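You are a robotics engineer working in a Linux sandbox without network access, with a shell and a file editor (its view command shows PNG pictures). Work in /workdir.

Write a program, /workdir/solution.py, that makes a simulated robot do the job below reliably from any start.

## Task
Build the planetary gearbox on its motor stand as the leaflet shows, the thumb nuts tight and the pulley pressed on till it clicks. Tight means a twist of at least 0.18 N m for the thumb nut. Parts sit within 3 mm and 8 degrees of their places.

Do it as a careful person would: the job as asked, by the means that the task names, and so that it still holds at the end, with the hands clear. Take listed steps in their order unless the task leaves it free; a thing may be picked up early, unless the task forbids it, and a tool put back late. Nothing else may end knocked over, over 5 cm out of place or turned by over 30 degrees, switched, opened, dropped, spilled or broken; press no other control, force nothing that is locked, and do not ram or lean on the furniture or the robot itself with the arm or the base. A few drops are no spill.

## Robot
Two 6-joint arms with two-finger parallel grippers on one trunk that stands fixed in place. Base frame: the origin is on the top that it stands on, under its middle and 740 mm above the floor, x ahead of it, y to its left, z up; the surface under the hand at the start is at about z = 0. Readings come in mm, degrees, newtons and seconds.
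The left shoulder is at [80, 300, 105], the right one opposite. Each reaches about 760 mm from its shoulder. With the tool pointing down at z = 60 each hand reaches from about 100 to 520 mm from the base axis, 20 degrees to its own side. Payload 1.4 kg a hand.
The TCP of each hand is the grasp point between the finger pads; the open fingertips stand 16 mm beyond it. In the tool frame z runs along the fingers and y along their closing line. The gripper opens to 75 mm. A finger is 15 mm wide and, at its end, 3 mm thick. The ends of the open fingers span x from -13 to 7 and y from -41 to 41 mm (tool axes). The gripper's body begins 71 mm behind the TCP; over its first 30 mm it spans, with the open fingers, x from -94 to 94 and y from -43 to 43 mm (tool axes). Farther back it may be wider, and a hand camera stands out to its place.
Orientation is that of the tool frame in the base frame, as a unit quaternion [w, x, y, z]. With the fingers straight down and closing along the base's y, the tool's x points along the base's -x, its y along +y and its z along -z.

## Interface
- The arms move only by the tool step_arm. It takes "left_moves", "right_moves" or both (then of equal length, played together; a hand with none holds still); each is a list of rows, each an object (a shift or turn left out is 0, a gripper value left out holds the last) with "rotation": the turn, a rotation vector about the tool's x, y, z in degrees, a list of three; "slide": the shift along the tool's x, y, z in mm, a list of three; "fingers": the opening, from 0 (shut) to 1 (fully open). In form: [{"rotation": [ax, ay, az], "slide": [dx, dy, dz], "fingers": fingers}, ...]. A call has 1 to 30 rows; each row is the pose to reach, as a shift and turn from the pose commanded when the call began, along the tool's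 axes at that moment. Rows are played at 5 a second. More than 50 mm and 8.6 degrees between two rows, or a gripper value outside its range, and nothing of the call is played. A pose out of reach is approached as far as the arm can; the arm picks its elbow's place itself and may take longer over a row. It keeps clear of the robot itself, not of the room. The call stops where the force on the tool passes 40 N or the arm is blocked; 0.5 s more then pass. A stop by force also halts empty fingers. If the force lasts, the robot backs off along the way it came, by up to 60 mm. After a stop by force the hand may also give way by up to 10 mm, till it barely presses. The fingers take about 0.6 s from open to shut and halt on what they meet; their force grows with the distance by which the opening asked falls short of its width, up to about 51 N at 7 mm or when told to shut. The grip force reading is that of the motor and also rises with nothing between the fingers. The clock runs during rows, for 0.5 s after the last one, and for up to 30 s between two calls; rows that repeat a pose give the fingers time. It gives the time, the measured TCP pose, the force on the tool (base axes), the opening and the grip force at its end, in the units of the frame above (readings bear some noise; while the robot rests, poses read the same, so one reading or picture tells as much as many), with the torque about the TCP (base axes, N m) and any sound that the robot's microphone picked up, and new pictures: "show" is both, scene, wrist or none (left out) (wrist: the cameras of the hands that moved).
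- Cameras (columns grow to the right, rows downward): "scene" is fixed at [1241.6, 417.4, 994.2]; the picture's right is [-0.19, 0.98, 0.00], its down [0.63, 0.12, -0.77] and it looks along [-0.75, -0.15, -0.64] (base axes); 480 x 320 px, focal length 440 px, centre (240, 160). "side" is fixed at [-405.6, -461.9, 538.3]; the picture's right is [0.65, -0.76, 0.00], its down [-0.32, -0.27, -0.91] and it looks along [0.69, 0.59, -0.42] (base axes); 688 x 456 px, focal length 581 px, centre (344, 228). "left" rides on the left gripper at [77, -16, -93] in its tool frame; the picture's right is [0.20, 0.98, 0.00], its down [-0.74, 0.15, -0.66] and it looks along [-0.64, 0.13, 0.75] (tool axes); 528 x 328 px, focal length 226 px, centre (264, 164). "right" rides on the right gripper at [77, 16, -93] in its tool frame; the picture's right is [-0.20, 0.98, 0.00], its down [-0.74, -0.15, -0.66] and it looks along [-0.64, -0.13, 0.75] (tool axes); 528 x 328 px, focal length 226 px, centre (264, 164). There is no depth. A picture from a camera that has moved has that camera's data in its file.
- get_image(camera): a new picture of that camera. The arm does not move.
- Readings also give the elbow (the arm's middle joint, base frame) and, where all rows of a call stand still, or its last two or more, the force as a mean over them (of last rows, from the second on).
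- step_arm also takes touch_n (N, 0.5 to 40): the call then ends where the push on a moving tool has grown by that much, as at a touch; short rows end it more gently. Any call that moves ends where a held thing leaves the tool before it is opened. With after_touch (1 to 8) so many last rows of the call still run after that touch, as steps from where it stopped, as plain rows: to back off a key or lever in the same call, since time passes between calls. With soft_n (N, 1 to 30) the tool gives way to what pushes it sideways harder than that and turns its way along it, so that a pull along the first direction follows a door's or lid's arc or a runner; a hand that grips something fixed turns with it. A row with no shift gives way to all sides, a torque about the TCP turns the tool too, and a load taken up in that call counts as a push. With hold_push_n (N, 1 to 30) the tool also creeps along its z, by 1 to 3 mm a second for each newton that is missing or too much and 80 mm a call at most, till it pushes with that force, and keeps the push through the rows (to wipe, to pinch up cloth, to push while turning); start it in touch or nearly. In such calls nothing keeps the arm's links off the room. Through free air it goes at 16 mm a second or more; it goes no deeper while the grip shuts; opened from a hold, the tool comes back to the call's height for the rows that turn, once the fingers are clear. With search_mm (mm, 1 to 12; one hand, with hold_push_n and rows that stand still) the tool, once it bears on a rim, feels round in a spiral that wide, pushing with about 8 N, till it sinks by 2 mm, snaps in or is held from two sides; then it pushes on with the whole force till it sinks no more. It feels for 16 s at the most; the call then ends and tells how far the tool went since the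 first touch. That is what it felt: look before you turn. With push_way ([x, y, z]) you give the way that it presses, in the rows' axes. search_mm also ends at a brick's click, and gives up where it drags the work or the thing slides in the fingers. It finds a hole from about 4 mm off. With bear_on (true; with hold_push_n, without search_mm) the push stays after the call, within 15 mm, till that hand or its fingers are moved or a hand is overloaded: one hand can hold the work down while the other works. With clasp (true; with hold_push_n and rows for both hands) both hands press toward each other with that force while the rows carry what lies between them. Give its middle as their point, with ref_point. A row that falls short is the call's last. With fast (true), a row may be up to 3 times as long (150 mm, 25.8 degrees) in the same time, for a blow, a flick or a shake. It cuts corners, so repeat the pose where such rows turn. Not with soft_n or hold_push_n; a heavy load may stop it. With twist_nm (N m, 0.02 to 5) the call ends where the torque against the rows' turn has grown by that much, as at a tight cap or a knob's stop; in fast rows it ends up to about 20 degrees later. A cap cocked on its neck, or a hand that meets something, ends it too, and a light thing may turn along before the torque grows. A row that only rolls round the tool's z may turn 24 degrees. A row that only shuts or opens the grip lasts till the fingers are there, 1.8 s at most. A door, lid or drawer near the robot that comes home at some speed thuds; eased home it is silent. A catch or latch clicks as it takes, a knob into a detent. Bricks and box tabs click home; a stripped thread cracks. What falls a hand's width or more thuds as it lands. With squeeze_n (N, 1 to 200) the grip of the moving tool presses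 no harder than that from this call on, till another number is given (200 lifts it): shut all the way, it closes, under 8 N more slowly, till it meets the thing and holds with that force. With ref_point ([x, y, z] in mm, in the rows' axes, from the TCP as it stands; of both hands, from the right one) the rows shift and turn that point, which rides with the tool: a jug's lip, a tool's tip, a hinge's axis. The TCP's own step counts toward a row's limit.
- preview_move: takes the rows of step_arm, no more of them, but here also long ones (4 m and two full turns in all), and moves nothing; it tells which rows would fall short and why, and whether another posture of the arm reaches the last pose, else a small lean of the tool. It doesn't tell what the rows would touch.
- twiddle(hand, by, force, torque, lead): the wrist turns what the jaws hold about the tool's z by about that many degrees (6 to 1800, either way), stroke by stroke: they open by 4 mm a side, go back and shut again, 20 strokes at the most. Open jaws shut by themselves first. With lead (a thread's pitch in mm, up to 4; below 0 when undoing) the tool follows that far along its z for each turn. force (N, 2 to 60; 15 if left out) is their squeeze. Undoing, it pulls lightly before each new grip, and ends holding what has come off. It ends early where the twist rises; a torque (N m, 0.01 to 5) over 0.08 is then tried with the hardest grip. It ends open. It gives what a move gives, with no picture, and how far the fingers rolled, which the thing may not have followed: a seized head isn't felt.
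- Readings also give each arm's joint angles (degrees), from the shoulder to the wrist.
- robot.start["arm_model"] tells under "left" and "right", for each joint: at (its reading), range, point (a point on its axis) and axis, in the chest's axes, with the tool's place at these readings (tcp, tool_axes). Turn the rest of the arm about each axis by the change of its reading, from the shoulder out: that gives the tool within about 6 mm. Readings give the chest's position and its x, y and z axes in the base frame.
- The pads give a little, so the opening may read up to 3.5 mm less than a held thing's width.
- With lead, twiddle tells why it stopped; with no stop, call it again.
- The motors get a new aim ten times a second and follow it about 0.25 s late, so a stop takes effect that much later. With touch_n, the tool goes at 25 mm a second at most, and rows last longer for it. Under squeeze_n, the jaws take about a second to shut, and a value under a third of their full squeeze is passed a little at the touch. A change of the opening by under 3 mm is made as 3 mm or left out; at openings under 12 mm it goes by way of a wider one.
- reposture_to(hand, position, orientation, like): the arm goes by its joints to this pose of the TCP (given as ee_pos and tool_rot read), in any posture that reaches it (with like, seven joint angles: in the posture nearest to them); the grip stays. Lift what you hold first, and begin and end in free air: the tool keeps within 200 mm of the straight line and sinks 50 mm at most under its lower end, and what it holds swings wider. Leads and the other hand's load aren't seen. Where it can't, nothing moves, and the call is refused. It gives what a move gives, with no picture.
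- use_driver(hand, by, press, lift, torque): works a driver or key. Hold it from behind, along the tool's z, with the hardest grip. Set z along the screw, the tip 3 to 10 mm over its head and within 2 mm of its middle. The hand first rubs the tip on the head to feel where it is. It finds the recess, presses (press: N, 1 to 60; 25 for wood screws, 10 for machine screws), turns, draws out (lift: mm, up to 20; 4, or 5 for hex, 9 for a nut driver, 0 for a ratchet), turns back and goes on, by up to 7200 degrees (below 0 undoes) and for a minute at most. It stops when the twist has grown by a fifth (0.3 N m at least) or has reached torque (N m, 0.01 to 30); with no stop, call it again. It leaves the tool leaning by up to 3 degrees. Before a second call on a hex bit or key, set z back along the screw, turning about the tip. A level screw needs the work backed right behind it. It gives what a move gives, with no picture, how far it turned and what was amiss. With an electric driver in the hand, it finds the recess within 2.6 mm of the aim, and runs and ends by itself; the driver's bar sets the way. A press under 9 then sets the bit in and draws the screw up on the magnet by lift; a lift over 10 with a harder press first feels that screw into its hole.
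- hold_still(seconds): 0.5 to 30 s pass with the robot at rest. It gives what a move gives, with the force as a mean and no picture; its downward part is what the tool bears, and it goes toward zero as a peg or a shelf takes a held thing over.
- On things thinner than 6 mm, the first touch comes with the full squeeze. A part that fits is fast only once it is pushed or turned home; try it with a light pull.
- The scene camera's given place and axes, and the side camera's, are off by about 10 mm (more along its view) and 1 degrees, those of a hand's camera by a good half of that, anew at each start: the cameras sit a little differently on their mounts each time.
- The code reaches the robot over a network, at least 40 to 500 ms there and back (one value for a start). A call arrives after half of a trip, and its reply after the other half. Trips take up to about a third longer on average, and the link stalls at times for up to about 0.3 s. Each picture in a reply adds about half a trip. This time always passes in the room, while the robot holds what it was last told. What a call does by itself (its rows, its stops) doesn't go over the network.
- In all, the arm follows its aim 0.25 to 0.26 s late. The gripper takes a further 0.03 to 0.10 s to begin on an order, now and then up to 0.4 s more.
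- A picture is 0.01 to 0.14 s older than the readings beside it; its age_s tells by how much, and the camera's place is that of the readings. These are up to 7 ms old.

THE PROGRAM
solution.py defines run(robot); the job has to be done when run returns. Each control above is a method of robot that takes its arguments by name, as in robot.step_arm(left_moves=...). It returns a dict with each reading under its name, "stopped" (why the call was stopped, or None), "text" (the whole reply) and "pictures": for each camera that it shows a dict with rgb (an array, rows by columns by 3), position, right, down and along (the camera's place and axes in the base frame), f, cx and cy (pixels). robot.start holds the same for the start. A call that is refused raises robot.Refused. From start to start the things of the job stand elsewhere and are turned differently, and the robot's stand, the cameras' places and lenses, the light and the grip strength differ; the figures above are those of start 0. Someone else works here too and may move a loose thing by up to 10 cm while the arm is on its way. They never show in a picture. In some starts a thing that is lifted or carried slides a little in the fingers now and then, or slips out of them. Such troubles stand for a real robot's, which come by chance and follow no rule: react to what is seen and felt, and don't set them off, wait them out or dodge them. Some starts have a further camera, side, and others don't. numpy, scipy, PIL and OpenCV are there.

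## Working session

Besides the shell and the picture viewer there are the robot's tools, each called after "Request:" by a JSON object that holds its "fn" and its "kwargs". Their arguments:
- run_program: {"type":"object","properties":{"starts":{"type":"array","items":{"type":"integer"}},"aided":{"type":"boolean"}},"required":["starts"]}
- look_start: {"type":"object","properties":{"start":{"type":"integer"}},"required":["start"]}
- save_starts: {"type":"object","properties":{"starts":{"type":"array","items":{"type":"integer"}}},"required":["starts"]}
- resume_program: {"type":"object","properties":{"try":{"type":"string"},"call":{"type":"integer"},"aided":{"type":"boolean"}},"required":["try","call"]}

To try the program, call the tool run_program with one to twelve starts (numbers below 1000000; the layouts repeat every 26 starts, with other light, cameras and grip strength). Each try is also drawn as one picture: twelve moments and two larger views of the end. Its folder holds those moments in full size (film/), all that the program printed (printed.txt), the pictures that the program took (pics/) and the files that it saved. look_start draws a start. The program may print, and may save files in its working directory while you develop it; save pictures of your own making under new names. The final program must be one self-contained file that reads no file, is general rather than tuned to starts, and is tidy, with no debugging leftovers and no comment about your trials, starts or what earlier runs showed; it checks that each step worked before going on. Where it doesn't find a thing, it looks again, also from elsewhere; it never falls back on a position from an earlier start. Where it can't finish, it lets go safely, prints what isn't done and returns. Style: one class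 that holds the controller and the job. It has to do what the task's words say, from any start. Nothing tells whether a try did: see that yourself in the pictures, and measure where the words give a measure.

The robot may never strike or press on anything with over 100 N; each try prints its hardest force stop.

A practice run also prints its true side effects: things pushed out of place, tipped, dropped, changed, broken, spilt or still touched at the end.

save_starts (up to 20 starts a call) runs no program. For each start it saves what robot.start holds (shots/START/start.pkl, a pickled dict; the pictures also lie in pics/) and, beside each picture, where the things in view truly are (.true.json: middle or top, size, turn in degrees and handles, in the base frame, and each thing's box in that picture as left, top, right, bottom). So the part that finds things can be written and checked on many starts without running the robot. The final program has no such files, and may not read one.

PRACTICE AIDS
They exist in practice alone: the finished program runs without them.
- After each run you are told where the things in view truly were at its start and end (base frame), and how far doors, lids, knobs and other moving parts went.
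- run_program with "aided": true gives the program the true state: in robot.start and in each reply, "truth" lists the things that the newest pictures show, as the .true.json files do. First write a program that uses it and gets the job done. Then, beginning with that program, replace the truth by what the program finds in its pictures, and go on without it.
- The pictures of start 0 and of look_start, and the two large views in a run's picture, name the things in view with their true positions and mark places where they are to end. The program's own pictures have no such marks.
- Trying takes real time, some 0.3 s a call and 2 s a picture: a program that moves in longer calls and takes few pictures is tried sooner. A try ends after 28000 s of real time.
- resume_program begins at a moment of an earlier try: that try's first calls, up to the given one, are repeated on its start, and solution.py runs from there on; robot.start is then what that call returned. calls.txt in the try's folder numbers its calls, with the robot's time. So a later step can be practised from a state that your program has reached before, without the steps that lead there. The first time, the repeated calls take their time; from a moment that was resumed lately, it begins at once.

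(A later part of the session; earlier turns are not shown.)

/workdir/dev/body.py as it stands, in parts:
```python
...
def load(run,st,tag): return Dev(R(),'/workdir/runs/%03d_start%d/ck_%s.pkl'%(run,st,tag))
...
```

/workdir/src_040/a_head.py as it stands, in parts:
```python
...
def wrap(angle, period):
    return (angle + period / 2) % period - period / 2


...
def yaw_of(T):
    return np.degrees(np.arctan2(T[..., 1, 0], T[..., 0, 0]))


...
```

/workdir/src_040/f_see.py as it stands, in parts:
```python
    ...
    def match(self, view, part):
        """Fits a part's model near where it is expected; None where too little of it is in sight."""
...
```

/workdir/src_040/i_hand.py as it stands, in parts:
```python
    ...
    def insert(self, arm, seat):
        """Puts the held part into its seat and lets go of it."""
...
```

```bash
cd /workdir; cat > dev/phase.py <<'E'
import sys,re,glob,numpy as np
def rows(d):
    L=open(d+'/printed.txt').read().split('\n'); out=[]
    for n,l in enumerate(L):
        m=re.match(r'== (\d\d) call',l)
        if m and 'TRUE' in L[n-1]:
            P=[(k,*map(float,v)) for k,*v in re.findall(r'(\w+)\((\S+) (\S+) (\S+) y(\S+) t(\S+)\)',L[n-1])]
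            out.append((int(m[1]),P))
    return out
def show(d,steps=None):
    print(d)
    for k,P in rows(d):
        if steps and k not in steps: continue
        txt=[]
        for n,x,y,z,yaw,t in sorted(P,key=lambda p:(round(p[3]),np.arctan2(p[2]+5,-p[1]))):
            if z<50: continue
            if n=='plan':
                a=(np.degrees(np.arctan2(y,x))%120)-60; nom=np.radians(np.degrees(np.arctan2(y,x))-a)
                txt.append('p[%+.0f %+.0f d%.1f]'%(a,yaw%30-15,np.hypot(x-30*np.cos(nom),y-30*np.sin(nom))))
            elif n=='carr': txt.append('C%d(%.1f %.1f %+.0f)'%(z,x,y,yaw%120-60))
            elif n in('gear','outp'): txt.append('%s(%.1f %.1f %+.0f)'%(n[0].upper(),x,y,yaw%120-60))
            elif n=='sun': txt.append('s%+.0f'%yaw)
            elif n=='ring': txt.append('R(%.1f %.1f %+.0f)'%(x,y,yaw))
        print('  %2d'%k,' '.join(txt))
if __name__=='__main__':
    for d in sys.argv[2:]: show(d,eval(sys.argv[1]))
E
python3 dev/phase.py "range(1,15)" runs/040_start49 runs/040_start58 runs/040_start69; python3 dev/phase.py "(5,6,11,12,19)" runs/040_start5[2349] runs/040_start6[2457] | cut -c1-260
```

```text
runs/040_start49
   1 C56(-0.7 -0.8 +0)
   2 C56(-0.0 0.6 -2) s+0
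   3 C56(-0.4 -0.7 -2) s-4 p[-3 +0 d1.8]
   4 C56(-1.0 0.1 -1) p[-1 +0 d1.1] s-5 p[-1 +2 d0.8]
   5 C56(-0.1 -0.5 -5) p[-5 +0 d2.9] p[-4 -2 d2.1] s-7 p[-6 -3 d3.0]
   6 R(-0.5 0.6 +0) C56(0.6 -0.0 -4) p[-2 +1 d1.3] p[-4 -2 d1.9] s-1 p[-5 -14 d2.4]
   7 R(-0.5 0.6 +0) C56(0.4 -0.1 -3) p[-2 +1 d1.3] p[-2 -2 d1.2] s+0 p[-5 -15 d2.4] G(0.6 -0.0 -4)
   8 R(-0.5 0.6 +0) C56(0.4 -0.1 -3) p[-2 +1 d1.3] p[-2 -2 d1.2] s+0 p[-5 -15 d2.4] G(-0.5 -0.5 -3) C79(-0.8 -0.7 +0)
   9 R(-0.5 0.6 +0) C56(0.4 -0.1 -3) p[-2 +0 d1.3] p[-2 -3 d1.2] s+0 p[-5 -15 d2.4] G(-0.5 -0.5 -3) C79(-0.7 -0.7 -1) p[-0 +0 d1.1]
  10 R(-0.5 0.6 +0) C56(0.6 -0.0 -4) p[-2 +1 d1.3] p[-2 -2 d1.2] s-1 p[-5 -15 d2.4] G(-0.3 -0.5 -4) C79(-0.3 -0.5 -4) p[-4 -1 d2.3] p[-4 -1 d1.9]
  11 R(-0.5 0.6 +0) C56(0.4 -0.1 -3) p[-2 +1 d1.3] p[-3 -2 d1.7] s-1 p[-5 -15 d2.4] G(0.6 -0.0 -4) C79(0.4 -0.1 -3) p[-2 -1 d1.3] p[-4 -1 d1.9] p[-5 +0 d2.4]
  12 R(-0.4 0.4 -0) C56(0.6 -0.2 -3) p[-1 +1 d0.8] p[-2 -1 d1.2] s+0 p[-5 -14 d2.6] G(0.6 -0.2 -3) C79(0.4 -0.3 -2) R(0.4 0.8 -0) p[+1 +2 d0.3] p[-2 +2 d1.8] p[-2 +4 d1.2]
  13 R(-0.4 0.4 -0) C56(0.6 -0.2 -3) p[-1 +1 d0.8] p[-2 -2 d1.2] s+0 p[-5 -14 d2.6] G(0.6 -0.2 -3) C79(0.9 1.1 -2) R(0.4 0.8 -0) p[+1 +1 d0.3] p[-3 +1 d2.0] p[-1 +4 d1.8] O(0.9 1.1 -2)
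  14 R(-0.4 0.4 -0) C56(0.6 -0.2 -3) p[-1 +2 d0.8] p[-2 -1 d1.2] s+0 p[-5 -14 d2.6] G(0.6 -0.2 -3) C79(0.9 1.1 -2) R(0.4 0.8 -0) p[+1 +1 d0.3] p[-3 +1 d2.0] p[-1 +4 d1.8] O(0.9 1.1 -2)
runs/040_start58
   1 C56(0.2 -0.2 +0)
   2 C56(0.4 0.1 +7) s+0
   3 C56(-0.7 1.1 +3) p[+4 +0 d2.4] s+6
   4 C56(0.0 0.3 +4) p[+4 +2 d2.3] s+5 p[+4 +1 d2.0]
   5 C56(0.0 0.3 +4) p[+4 +0 d2.4] p[+3 +1 d1.4] s+7 p[+4 +2 d2.3]
   6 R(-0.6 0.6 +0) C56(-0.1 0.3 +3) p[+2 -3 d1.3] p[+3 -4 d1.4] s+7 p[+2 -3 d0.9]
   7 C56(0.0 0.3 +4) R(0.1 -0.1 +1) p[+2 -3 d1.3] p[+3 -3 d1.4] s+7 p[+4 -2 d2.0] G(0.0 0.3 +4)
   8 C56(-0.1 0.3 +3) R(0.1 -0.1 +1) p[+2 -4 d1.3] p[+3 -2 d1.4] s+7 p[+2 -2 d0.9] G(-0.1 0.3 +3) C79(-0.1 0.7 +0)
   9 R(0.1 -0.1 +1) C56(0.6 1.0 +2) p[+2 -4 d1.4] p[+0 -2 d0.0] s+7 p[+3 -2 d2.2] G(0.6 1.0 +2) C79(-0.1 0.7 +0) p[-1 +1 d1.0]
  10 R(-0.5 0.7 +1) C56(-0.2 0.4 +2) p[+2 -5 d1.4] p[+1 -2 d1.0] s+7 p[+4 -2 d2.0] G(-0.9 1.2 +2) C79(-0.8 1.5 +0) p[-0 +0 d1.9] p[-1 -3 d1.0]
  11 R(-0.5 0.7 +1) C56(-0.1 0.3 +3) p[+2 -3 d1.4] p[+0 -2 d0.0] s+7 p[+4 -2 d2.0] G(-0.7 1.1 +3) C79(0.2 1.1 +4) p[+6 +5 d3.3] p[+0 +3 d0.0] p[+5 +1 d3.1]
  12 R(-0.6 0.6 +0) C56(0.6 1.0 +2) p[+2 -4 d1.3] p[+0 -2 d0.0] s+7 p[+3 -1 d2.2] G(0.7 1.0 +3) C79(1.6 1.0 +4) R(-0.2 0.4 +0) p[+8 +13 d4.3] p[+0 +1 d1.4] p[+3 +0 d2.2]
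  13 R(-0.6 0.6 +0) C56(0.6 1.0 +2) p[+2 -3 d1.3] p[+0 -4 d0.0] s+7 p[+3 -1 d2.2] G(0.6 1.0 +2) C79(1.6 1.0 +4) R(-0.2 0.4 +0) p[+8 +12 d4.3] p[+0 +1 d1.4] p[+1 +0 d1.3] O(1.7 1.0 +3)
  14 R(-0.6 0.6 +0) C56(0.6 1.0 +2) p[+2 -3 d1.3] p[+0 -4 d0.0] s+7 p[+1 -1 d1.3] G(0.6 1.0 +2) C79(1.6 1.0 +4) R(-0.2 0.4 +0) p[+8 +12 d4.3] p[+0 +1 d1.4] p[+1 +1 d1.3] O(0.9 1.7 +4)
runs/040_start69
   1 C56(-1.1 -0.6 +0)
   2 C56(-1.5 0.2 +3) s-1
   3 C56(-0.5 0.2 +3) p[+3 +0 d1.8] s+4
   4 C56(-0.2 -0.7 +1) p[-1 +0 d0.9] p[+1 -2 d0.9] s+3
   5 C56(-0.7 0.0 +5) p[+4 +4 d2.2] p[+5 +2 d2.7] s+6 p[+5 +0 d2.8]
   6 R(-1.2 -0.6 +0) C56(0.2 0.1 +5) p[+6 +10 d3.2] p[+2 -3 d1.1] s+7 p[+3 -4 d1.8]
   7 R(-1.2 0.4 +0) C56(0.6 0.4 +1) p[+3 -13 d1.8] p[-2 +5 d1.1] s-7 p[-1 +3 d0.5] G(1.0 0.0 +0)
   8 R(-1.2 0.4 +0) C56(0.6 0.4 +1) p[+3 -13 d1.8] p[+0 +5 d0.5] s-7 p[-1 +2 d0.5] G(1.0 0.1 +1) C79(1.8 0.5 +0)
   9 R(-1.2 0.4 +0) C56(0.5 0.4 +2) p[+3 -14 d1.8] p[+0 +3 d0.5] s-4 p[+2 +0 d1.1] G(-0.0 1.1 +1) C79(0.9 0.4 +1) p[+0 +0 d0.5]
  10 R(-1.2 0.4 +0) C56(0.5 0.4 +2) p[+3 -15 d1.8] p[+0 +3 d0.5] s-3 p[+2 +0 d1.1] G(-0.0 0.1 +1) C79(-0.2 0.5 +0) p[+1 +0 d0.5] p[+0 +0 d0.5]
  11 R(-1.2 0.4 +0) C56(0.5 0.4 +2) p[+3 -15 d1.8] p[+0 +3 d0.5] s-3 p[+2 +0 d1.1] G(-0.0 0.1 +1) C79(-0.1 0.4 +1) p[+2 +0 d1.1] p[+0 -1 d0.5] p[+1 -1 d0.5]
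  12 R(-0.2 0.4 +0) C56(0.5 0.4 +2) p[+6 -14 d3.2] p[+0 +3 d0.5] s-3 p[+0 +1 d1.1] G(1.0 0.3 +2) C79(0.9 0.4 +1) R(0.8 0.6 -0) p[+2 -1 d1.1] p[+0 -1 d0.5] p[-1 +0 d0.5]
  13 R(-0.2 0.4 +0) C56(0.5 0.4 +2) p[+6 -14 d3.2] p[+0 +3 d0.5] s-3 p[+0 +1 d1.1] G(1.0 0.3 +2) C79(0.9 0.4 +1) R(0.8 0.6 -0) p[+3 -1 d1.8] p[+0 -1 d1.5] p[+0 +0 d1.1] O(1.9 0.4 +1)
  14 R(-0.2 0.4 +0) C56(0.5 0.4 +2) p[+6 -14 d3.2] p[+0 +3 d0.5] s-3 p[+2 +1 d1.1] G(1.0 0.3 +2) C79(0.9 0.4 +1) R(0.8 0.6 -0) p[+2 -1 d1.1] p[+0 +0 d0.5] p[+2 +0 d1.1] O(-0.1 0.4 +1)
runs/040_start52
   5 C56(-0.4 0.6 +1) p[+2 +0 d1.4] p[-1 +0 d0.6] s+2 p[+3 +1 d1.5]
   6 C56(-0.4 0.4 +2) R(-0.2 0.0 +0) p[+1 -2 d0.9] p[+0 -2 d0.6] s+3 p[+1 -3 d0.6]
  11 R(-0.2 0.0 +0) C56(0.5 0.6 +1) p[+1 -4 d0.9] p[+0 -1 d0.6] s+5 p[+1 -1 d0.6] G(0.5 0.6 +1) C79(1.6 0.1 +1) p[+3 +0 d1.5] p[+2 +1 d1.3] p[-2 +0 d1.2]
  12 R(-0.2 0.0 +0) C56(0.5 0.6 +1) p[+1 -3 d0.9] p[+0 -1 d0.6] s+5 p[+1 -1 d0.6] G(0.5 0.6 +1) C79(0.7 -0.3 +1) R(0.7 0.4 +1) p[+3 -3 d1.5] p[+0 +0 d0.6] p[+1 +1 d0.6]
  19 R(-0.1 -0.2 +0) C56(0.5 0.3 +1) p[+2 -4 d1.1] p[+1 -1 d0.8] s+5 p[+0 -2 d0.3] G(0.9 -0.6 +1) C79(0.8 -0.4 +1) R(0.9 0.2 +0) p[+2 -2 d1.1] p[+1 +0 d0.8] p[-3 +0 d1.3] O(0.8 -0.4 +1)
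runs/040_start53
   5 C56(-0.9 0.2 +2) p[+2 +0 d1.0] p[+1 +2 d0.5] s+2 p[+3 +1 d1.6]
   6 C56(-0.0 -0.2 +2) R(0.5 0.6 +0) p[+0 +0 d0.4] p[+1 -3 d0.5] s+3 p[+1 -2 d0.8]
  11 C56(0.4 0.7 +2) R(0.4 0.6 +1) p[+3 +0 d1.6] p[+2 -1 d1.1] s+4 p[+1 +0 d0.7] G(0.5 0.4 +2) C79(0.5 0.4 +2) p[+4 +0 d2.3] p[+0 +1 d1.1] p[+1 +0 d0.7]
  12 C56(0.4 0.7 +2) R(0.4 0.6 +1) p[+4 +0 d2.3] p[+2 -1 d1.1] s+4 p[+1 +0 d0.7] G(0.5 0.4 +2) C79(1.4 -0.0 +2) R(1.0 0.1 +0) p[+3 -3 d1.6] p[+0 +1 d1.1] p[-1 -1 d0.6]
  19 C56(0.4 0.3 +1) R(0.8 -0.2 +0) p[+1 -1 d1.0] p[+2 -2 d1.2] s+3 p[-1 +0 d0.5] G(0.3 -0.3 +1) C79(-0.7 -0.0 +1) R(0.7 -0.1 +0) p[-0 -1 d0.1] p[+1 +0 d0.5] p[+1 -1 d0.7] O(-0.8 -0.4 +1)
runs/040_start54
   5 C56(-0.0 -0.1 -1) p[+0 +0 d0.2] p[-2 +0 d1.0] s-1 p[-3 -3 d1.4]
   6 C56(-0.0 -0.3 +0) R(0.3 0.4 +0) p[-0 +1 d0.8] p[-0 +0 d0.4] s+0 p[-2 -1 d0.9]
  11 C56(-0.0 -0.4 -1) R(0.3 0.4 +0) p[-2 +2 d1.0] p[-0 -1 d0.4] s-3 p[-2 +0 d0.9] G(0.2 -0.9 -1) C79(0.4 -0.9 -1) p[-2 +0 d1.0] p[+2 +2 d1.0] p[-2 +0 d0.9]
  12 C56(-0.0 -0.4 -1) R(0.4 -0.6 +0) p[-0 +2 d0.8] p[-0 -1 d0.4] s-3 p[-2 +0 d0.9] G(0.2 -0.9 -1) C79(0.4 -0.9 -1) R(1.0 -0.2 +1) p[-0 +3 d0.8] p[+2 +1 d0.9] p[-2 +1 d0.9]
  19 C56(-0.0 -0.1 -1) R(0.3 0.6 -1) p[-1 +2 d0.8] p[-2 -2 d1.0] s-2 p[-1 +0 d0.7] G(0.2 0.3 -2) C79(0.2 0.2 -1) R(0.1 0.8 -1) p[+0 +1 d0.2] p[-2 +0 d1.0] p[-1 +1 d1.1] O(1.0 -0.0 -1)
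runs/040_start59
   5 C56(-0.1 0.5 -1) p[-1 -3 d1.0] p[-1 -3 d1.1] s+1 p[-1 +0 d0.4]
   6 R(-0.5 0.4 +0) C56(-0.1 0.5 -1) p[-0 +1 d0.1] p[-1 -1 d0.6] s+0 p[-1 +0 d0.4]
  11 R(-0.5 0.4 +0) C56(0.8 0.3 +0) p[-0 +0 d0.1] p[+1 -1 d1.1] s+0 p[-1 +1 d0.4] G(0.7 -0.7 +0) C79(1.5 -0.7 +0) p[+1 -1 d0.9] p[+1 +0 d1.1] p[-2 -1 d1.2]
  12 R(0.3 -0.7 +0) C56(0.7 -0.7 +0) p[+0 +0 d1.3] p[+1 -1 d0.4] s+0 p[-1 +1 d0.4] G(0.7 -0.7 +0) C79(0.5 -0.6 +0) R(-0.1 -0.4 +0) p[+0 -1 d1.3] p[+1 -1 d1.1] p[-1 +1 d0.4]
  19 C56(-1.0 -0.8 +0) R(-0.5 -0.1 +0) p[-2 -1 d1.1] p[+1 -1 d0.6] s-0 p[-0 +1 d0.9] G(-0.0 -0.7 +0) C79(-0.5 0.3 +0) R(0.0 -1.1 +0) p[-1 +0 d0.6] p[+1 +0 d0.6] p[-0 -1 d0.9] O(-0.0 0.4 +0)
runs/040_start62
   5 C56(-0.1 -0.6 -1) p[-2 -1 d0.9] p[-1 -1 d0.8] s-2 p[-3 +0 d1.5]
   6 R(-0.9 -0.6 +0) C56(-0.1 -0.9 -1) p[-2 +2 d1.3] p[+0 +1 d0.6] s-2 p[+0 +1 d1.4]
  11 R(-0.9 -0.6 +0) C56(-0.1 -0.7 +0) p[-1 +2 d0.5] p[+0 +2 d0.4] s-3 p[-2 +3 d1.3] G(0.3 -1.0 -1) C79(-0.1 -0.7 +0) p[-2 +0 d1.5] p[+2 +0 d1.2] p[-2 +1 d1.3]
  12 R(-0.9 -0.6 +0) C56(-0.1 -0.7 +0) p[-1 +2 d0.5] p[+2 +2 d1.2] s-3 p[-2 +4 d1.3] G(0.3 -1.0 -1) C79(-0.1 -0.7 +0) R(-0.1 -0.7 +0) p[-1 +0 d0.5] p[+0 +0 d0.4] p[-2 +2 d1.3]
  19 R(0.3 0.4 +0) C56(0.9 0.7 -1) p[+1 +1 d0.4] p[-3 +1 d1.8] s-3 p[-1 +3 d0.8] G(0.3 1.1 -2) C79(-0.1 0.7 +0) R(0.0 -0.3 +0) p[+1 +0 d0.4] p[-0 +2 d0.4] p[-1 +0 d0.8] O(0.0 1.0 +1)
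runs/040_start64
   5 C56(0.0 0.4 +3) p[+3 +2 d1.8] p[+1 +0 d0.6] s+4 p[+4 +2 d2.2]
   6 C56(-0.1 0.5 +2) R(0.4 -0.3 +0) p[+2 -4 d1.2] p[+1 -2 d0.6] s+5 p[+1 -4 d0.9]
  11 C56(-0.1 -0.5 +1) R(0.5 -0.3 -1) p[-0 -4 d0.7] p[+1 -4 d0.6] s+6 p[+0 -5 d0.1] G(0.9 -0.3 +1) C79(-0.1 -0.5 +1) p[+1 +1 d1.3] p[+1 +0 d0.6] p[+0 +0 d0.1]
  12 C56(-0.0 -0.6 +2) R(0.5 -0.5 -0) p[+1 -3 d0.9] p[+2 -3 d1.3] s+7 p[-0 -5 d1.1] G(0.9 -0.4 +2) C79(0.7 -0.4 +0) R(0.4 0.5 -0) p[+1 +0 d0.9] p[+0 -1 d1.0] p[-2 +1 d1.1]
  19 R(-0.3 0.3 +0) C56(-0.1 0.4 +1) p[+2 -4 d1.4] p[+1 -4 d0.5] s+7 p[+1 -6 d0.6] G(0.6 0.9 +1) C79(0.0 0.3 +2) R(0.7 0.6 +0) p[+2 -1 d1.4] p[+1 +0 d0.5] p[+3 +0 d1.5] O(0.0 0.3 +2)
runs/040_start65
   5 C56(-0.1 -0.2 +1) p[+2 +1 d1.0] p[+1 -1 d0.5] s+2 p[+1 +0 d0.7]
   6 C56(-0.2 -0.3 +1) R(0.2 -0.6 +0) p[+1 +0 d0.7] p[+2 -1 d1.2] s+3 p[-0 -1 d0.7]
  11 C56(-0.2 -0.3 +1) R(0.2 -0.6 +0) p[-0 -1 d1.1] p[+2 -2 d1.2] s+3 p[-0 -2 d0.7] G(-0.1 -0.3 +2) C79(-1.3 -0.9 +3) p[-0 +1 d0.3] p[+3 +0 d2.3] p[+4 +3 d2.1]
  12 C56(-0.2 -0.3 +1) R(0.2 -0.6 +0) p[-2 -2 d0.9] p[+2 -2 d1.2] s+3 p[-0 -2 d0.7] G(-0.2 -0.3 +1) C79(-0.2 -0.3 +1) R(-0.9 -1.2 +0) p[-0 -1 d0.3] p[+2 -2 d1.2] p[+2 -3 d1.2]
  19 C56(-0.1 -0.2 +1) R(0.1 -0.4 -0) p[+0 -1 d0.4] p[+2 -1 d1.1] s+5 p[+1 -3 d0.8] G(-0.1 -0.2 +1) C79(-0.1 -0.2 +1) R(-0.5 -0.3 +1) p[-1 +0 d0.7] p[+1 +0 d0.5] p[+1 +1 d0.7] O(-0.4 0.7 +1)
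runs/040_start67
   5 C56(1.2 -0.5 +4) p[+6 +1 d3.2] p[+5 +1 d3.2] s+7 p[+2 +1 d1.3]
   6 C56(0.3 -0.5 +2) R(0.8 -0.2 +0) p[+2 -3 d1.3] p[+3 -4 d1.8] s+6 p[+1 -4 d0.7]
  11 C56(0.3 -0.5 +2) R(0.8 -0.2 +0) p[+2 -3 d1.3] p[+2 -2 d1.2] s+6 p[+2 -4 d1.1] G(-0.8 -0.6 +2) C79(-1.0 -1.5 +2) p[-1 +1 d0.9] p[+4 +1 d2.3] p[+1 +0 d1.7]
  12 C56(-0.7 -0.2 +2) R(0.8 -0.2 +0) p[+2 -3 d1.3] p[+2 -2 d1.2] s+6 p[+2 -4 d1.1] G(-0.8 -0.6 +2) C79(0.1 -0.7 +1) R(-0.3 -0.1 +0) p[+1 +0 d0.4] p[+2 -3 d1.2] p[-1 -1 d1.3]
  19 C56(-0.3 0.1 +2) R(-0.1 -0.4 +0) p[+2 -3 d1.1] p[+1 -2 d0.7] s+7 p[+3 -3 d1.5] G(-1.0 0.7 +2) C79(-0.1 0.6 +1) R(-0.6 -0.3 +0) p[+1 -1 d0.5] p[+1 +0 d1.2] p[+1 -1 d0.8] O(-0.4 0.5 +1)
```

```bash
cd /workdir; cat > /tmp/ph.py <<'E'
import sys; sys.path.insert(0,'/workdir/dev')
from devjob import *
from phase import rows
import glob
for d in sorted(glob.glob('/workdir/runs/040_*')):
    R=dict(rows(d)); txt=[]
    for k in 2,3,4,5,6,8,9,10,11:
        S=pickle.load(open(d+'/ck_%02d.pkl'%k,'rb')); B=S['built']
        W=lambda n: np.eye(4) if n is B[0] else W(n.parent)@n.T
        c=B[1] if k<8 else B[8]
        tr=[p for p in R[k] if p[0]=='carr' and abs(p[3]-(56 if k<8 else 79))<3]
        txt.append('%d:%+.1f/%s'%(k,wrap(yaw_of(W(c))-60,120),'%+.0f'%(tr[0][4]%120-60) if tr else '?'))
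    print(d[-7:],' '.join(txt))
E
python3 /tmp/ph.py; grep -A14 "grasp planet" runs/040_start58/printed.txt | grep -v TRUE | cut -c1-150 | head -100
```

```text
start37 2:+1.2/+1 3:+0.9/+0 4:+1.9/+2 5:-0.7/-1 6:-0.7/-1 8:-0.0/+0 9:-1.3/-1 10:-0.2/+0 11:+1.0/+1
start49 2:-2.6/-2 3:-2.6/-2 4:-1.2/-1 5:-4.5/-5 6:-2.9/-4 8:-0.0/+0 9:-0.2/-1 10:-2.7/-4 11:-2.8/-3
start52 2:+2.4/+2 3:+2.6/+3 4:+0.8/+0 5:+0.9/+1 6:+1.0/+2 8:-0.3/+0 9:-1.0/-1 10:-1.0/-1 11:+0.9/+1
start53 2:+0.1/+0 3:-1.3/-1 4:-1.4/-1 5:+1.0/+2 6:+1.2/+2 8:+0.1/+1 9:-0.0/+1 10:-0.1/+0 11:+0.1/+2
start54 2:+0.1/+0 3:+0.1/+0 4:-0.8/-2 5:-0.9/-1 6:-0.8/+0 8:-0.0/+0 9:-0.1/-1 10:-1.8/-2 11:-1.9/-1
start58 2:+6.6/+7 3:+3.1/+3 4:+3.2/+4 5:+3.4/+4 6:+3.4/+3 8:-0.2/+0 9:-0.7/+0 10:-0.7/+0 11:+2.5/+4
start59 2:+0.0/+1 3:+0.2/+0 4:+3.1/+3 5:+0.2/-1 6:-0.2/-1 8:-0.2/+0 9:+1.1/+1 10:-0.7/-1 11:-0.6/+0
start62 2:+2.5/+2 3:+2.6/+2 4:+0.4/+0 5:+0.2/-1 6:-0.0/-1 8:+0.1/+0 9:-1.1/-1 10:-1.1/+0 11:-0.9/+0
start64 2:-0.1/+0 3:-1.0/-1 4:-0.7/+0 5:+2.0/+3 6:+2.1/+2 8:+0.7/+0 9:+0.6/+1 10:+1.0/+1 11:+1.5/+1
start65 2:+0.5/+1 3:+2.5/+3 4:+1.4/+1 5:+1.2/+1 6:+1.1/+1 8:-0.1/+0 9:-0.4/-1 10:-0.3/+0 11:+2.2/+3
start67 2:+3.8/+4 3:+4.0/+4 4:+4.0/+5 5:+4.1/+4 6:+1.8/+2 8:+0.1/+0 9:+1.6/+1 10:+1.5/+1 11:+1.6/+2
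start69 2:+2.6/+3 3:+3.0/+3 4:+1.3/+1 5:+4.3/+5 6:+4.6/+5 8:+0.2/+0 9:+0.4/+1 10:+0.6/+0 11:+0.7/+1
  grasp planet left at [145.  83.] cost 0.4 tilt 0 direct True q [ 59.  -1. 126.  53.  91.  56.]
    width 32.8 inhand [ 1.33 -0.25 -0.12 -0.02 -0.17 -0.03]
    #121 line up [ 0.07 -0.81 21.7  -0.36 -0.02 -0.03] true [-0.43 -0.71 22.7  -0.4 ]
    #123 line up [ 0.5   0.25 21.3   0.23  0.16  0.29] true [ 0.66  0.19 22.7   0.6 ]
    #124 sink 13.3 [-0.24  0.1  13.01 -0.11  0.06 -0.04] 
    #125 sink 5.0 [-0.62 -0.53  4.83  0.15  0.1  -0.13] 
    #126 sink -3.0 [-0.88 -1.64 -0.57 -0.29  0.36  0.11] 
    #127 seen [-0.21  0.03 -0.3  -0.44  0.38  3.42] true [0.31 0.55 0.7  3.6 ]
    #131 free [-0.25 -0.07 -0.45 -0.6   0.52  3.62] true [0.31 0.55 0.7  3.6 ]
== 03 call 131 t=342 real 282 cpu 49
  grasp planet left at [209. 229.] cost 0.3 tilt 0 direct True q [ 10. -22. 142.  57.  92.  84.]
    width 32.8 inhand [-0.11  0.09 -0.1   0.03 -0.28 -0.  ]
    #145 line up [-0.11 -0.52 20.83  0.01  0.12 -0.17] true [ 0.01 -0.36 21.7   0.05]
    #147 line up [ 0.22  0.17 21.74 -0.21 -0.03 -0.05] true [ 0.01 -0.36 22.7   0.05]
    #148 sink 13.7 [ 0.79 -0.35 14.58 -0.   -0.12 -0.05] 
    #149 sink 6.6 [-0.48  0.23  6.58  0.03 -0.02 -0.15] 
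    #150 sink -1.4 [-0.48 -0.49 -0.82 -0.07  0.04 -0.03] 
    #151 sink -3.0 [ 0.35 -0.08 -1.02 -0.12 -0.06  0.09] 
    #152 seen [-0.19  0.43 -0.86 -0.1  -0.03  0.27] true [-0.38 -0.27  0.7   0.05]
    #156 free [-0.18  0.31 -0.6  -0.18 -0.01  0.14] true [-0.38 -0.27  0.7   0.05]
== 04 call 156 t=403 real 390 cpu 57
  grasp planet left at [116. -20.] cost 0.7 tilt 0 direct True q [ 72.  13. 109.  55.  91.  88.]
    width 32.8 inhand [-0.95 -0.28  0.45 -0.21  0.27 -0.  ]
    #170 line up [ 0.14 -1.13 21.52 -0.04 -0.03 -0.34] true [ 0.49 -1.74 21.7  -0.81]
    #172 line up [-0.35 -0.49 20.8  -0.06  0.12 -0.04] true [ 0.27 -0.34 21.7   0.19]
    #173 sink 12.8 [ 0.85  0.4  12.67 -0.03 -0.13  0.18] 
    #174 sink 4.7 [ 0.29 -0.09  3.75  0.06 -0.05 -0.03] 
    #175 sink -3.0 [ 0.75 -0.06  0.11  0.18 -0.24 -0.04] 
    #176 seen [ 0.02  0.03  0.17  0.19 -0.15 -0.14] true [ 0.27 -0.34  0.7   0.19]
    #180 free [-0.05 -0.11  0.46  0.05 -0.06 -0.46] true [ 0.27 -0.34  0.7   0.19]
== 05 call 180 t=462 real 506 cpu 64
  grasp ring left at [437. 252.] cost 3.0 tilt 10 direct True q [ 11.  34.  76.  61. 100.  48.]
    width 9.1 inhand [ 0.05  0.1  -1.43 -0.08  0.35 -0.52]
    #194 line up [ 0.15 -1.34 68.63 -0.62  0.11 -0.13] true [ 1.17 -1.74 68.    0.  ]
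    #196 line up [-1.52 -1.07 67.87 -0.49 -0.08  0.21] true [-0.97 -1.1  68.    0.  ]
--
  grasp planet left at [-16. 208.] cost 1.2 tilt 0 direct True q [144. -28. 145.  59.  91. -47.]
    width 32.8 inhand [-0.72 -0.09  0.24 -0.13  0.28 -0.37]
    #304 line up [-0.26  0.9  21.24  0.09 -0.13 -0.15] true [ 0.48  0.58 23.7  -0.18]
    #306 line up [-0.03  0.01 21.35  0.17  0.19 -0.29] true [ 1.81  0.1  23.7  -0.18]
    #307 sink 13.4 [-1.2   1.07 13.95 -0.08  0.05 -0.14] 
    #308 sink 5.9 [-0.15  0.11  5.99 -0.07 -0.17  0.07] 
    #309 sink -2.0 [-1.21  0.24 -1.07 -0.22  0.17 -0.04] 
    #310 sink -3.0 [-1.37  1.06 -1.26 -0.11  0.17  0.06] 
    #311 seen [-1.76 -0.79 -0.91 -0.01  0.14  1.43] true [-0.43  0.17  0.7   0.82]
    #315 free [-1.28 -0.5  -0.96 -0.27  0.03  0.89] true [-0.43  0.17  0.7   0.82]
== 09 call 315 t=806 real 1250 cpu 101
   look 112 BAD ['planet 0.19 c1.00 s1 e0.3 x2.1']
   look 113 BAD ['planet 0.26 c1.00 s10 e0.4 x2.3']
  grasp planet left at [378.  84.] cost 0.9 tilt 0 direct True q [31. 35. 78. 64. 91. 31.]
   look 114 BAD ['planet 0.24 c1.00 s2 e0.4 x2.5']
    width 32.8 inhand [-0.55 -0.53 -0.47 -0.02 -0.02 -0.22]
    #329 line up [ 0.58 -1.37 21.89 -0.27 -0.   -0.11] true [ 0.21 -1.58 22.7  -0.66]
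    #331 line up [-0.34  0.43 22.11  0.2   0.12  0.05] true [-0.83  0.4  22.7   0.34]
    #332 sink 13.7 [ 0.71 -0.08 13.66  0.11 -0.11  0.03] 
    #333 sink 5.7 [-0.77  0.42  5.49  0.21  0.13 -0.38] 
    #334 sink -2.5 [-0.42 -1.11 -0.31 -0.44 -0.15 -0.23] 
    #335 sink -3.0 [-0.68 -1.   -0.23 -0.43 -0.26 -0.24] 
    #336 seen [-0.34 -0.26  0.1  -0.6  -0.29 -0.18] true [-0.02 -0.18  0.7  -0.66]
    #340 free [-0.52 -0.45  0.33 -0.76 -0.18 -0.25] true [-0.02 -0.18  0.7  -0.66]
== 10 call 340 t=868 real 1640 cpu 109
  grasp planet left at [  67. -123.] cost 1.5 tilt 0 direct True q [ 84.  31.  84.  62.  91. 105.]
    width 32.8 inhand [ 1.36 -1.14  0.61  0.04 -0.05  0.22]
    #354 line up [ 0.09 -0.39 21.34  0.06  0.06 -0.18] true [-0.53  0.32 22.7  -0.68]
    #355 sink 13.3 [-0.4   0.02 13.   -0.02 -0.02  0.04] 
    #356 sink 5.0 [-0.93 -0.63  4.79  0.15 -0.07  0.16] 
    #357 sink -3.0 [-0.4  -0.94 -0.72  0.02  0.13  0.16] 
   look 125 BAD ['planet 0.20 c1.00 s0 e0.3 x1.5']
    #358 seen [-1.22 -1.2  -0.72 -0.05  0.15  0.05] true [-0.6   0.64  0.7  -4.68]
   look 126 BAD ['planet 0.25 c1.00 s0 e0.2 x1.3']
    #362 free [-1.06 -0.36 -0.12 -0.22  0.52 -2.55] true [-0.6   0.64  0.7  -3.68]
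== 11 call 362 t=921 real 2089 cpu 113
    #369 settle [ 0.72 -0.58 -0.5   0.07  0.09 -0.24] 
  grasp ring left at [596. 214.] cost 5.7 tilt 20 direct True q [ 14.  56.  40.  63.  87. -15.]
    width 9.4 inhand [-0.97  0.26  2.97 -0.01 -0.68  2.3 ]
```

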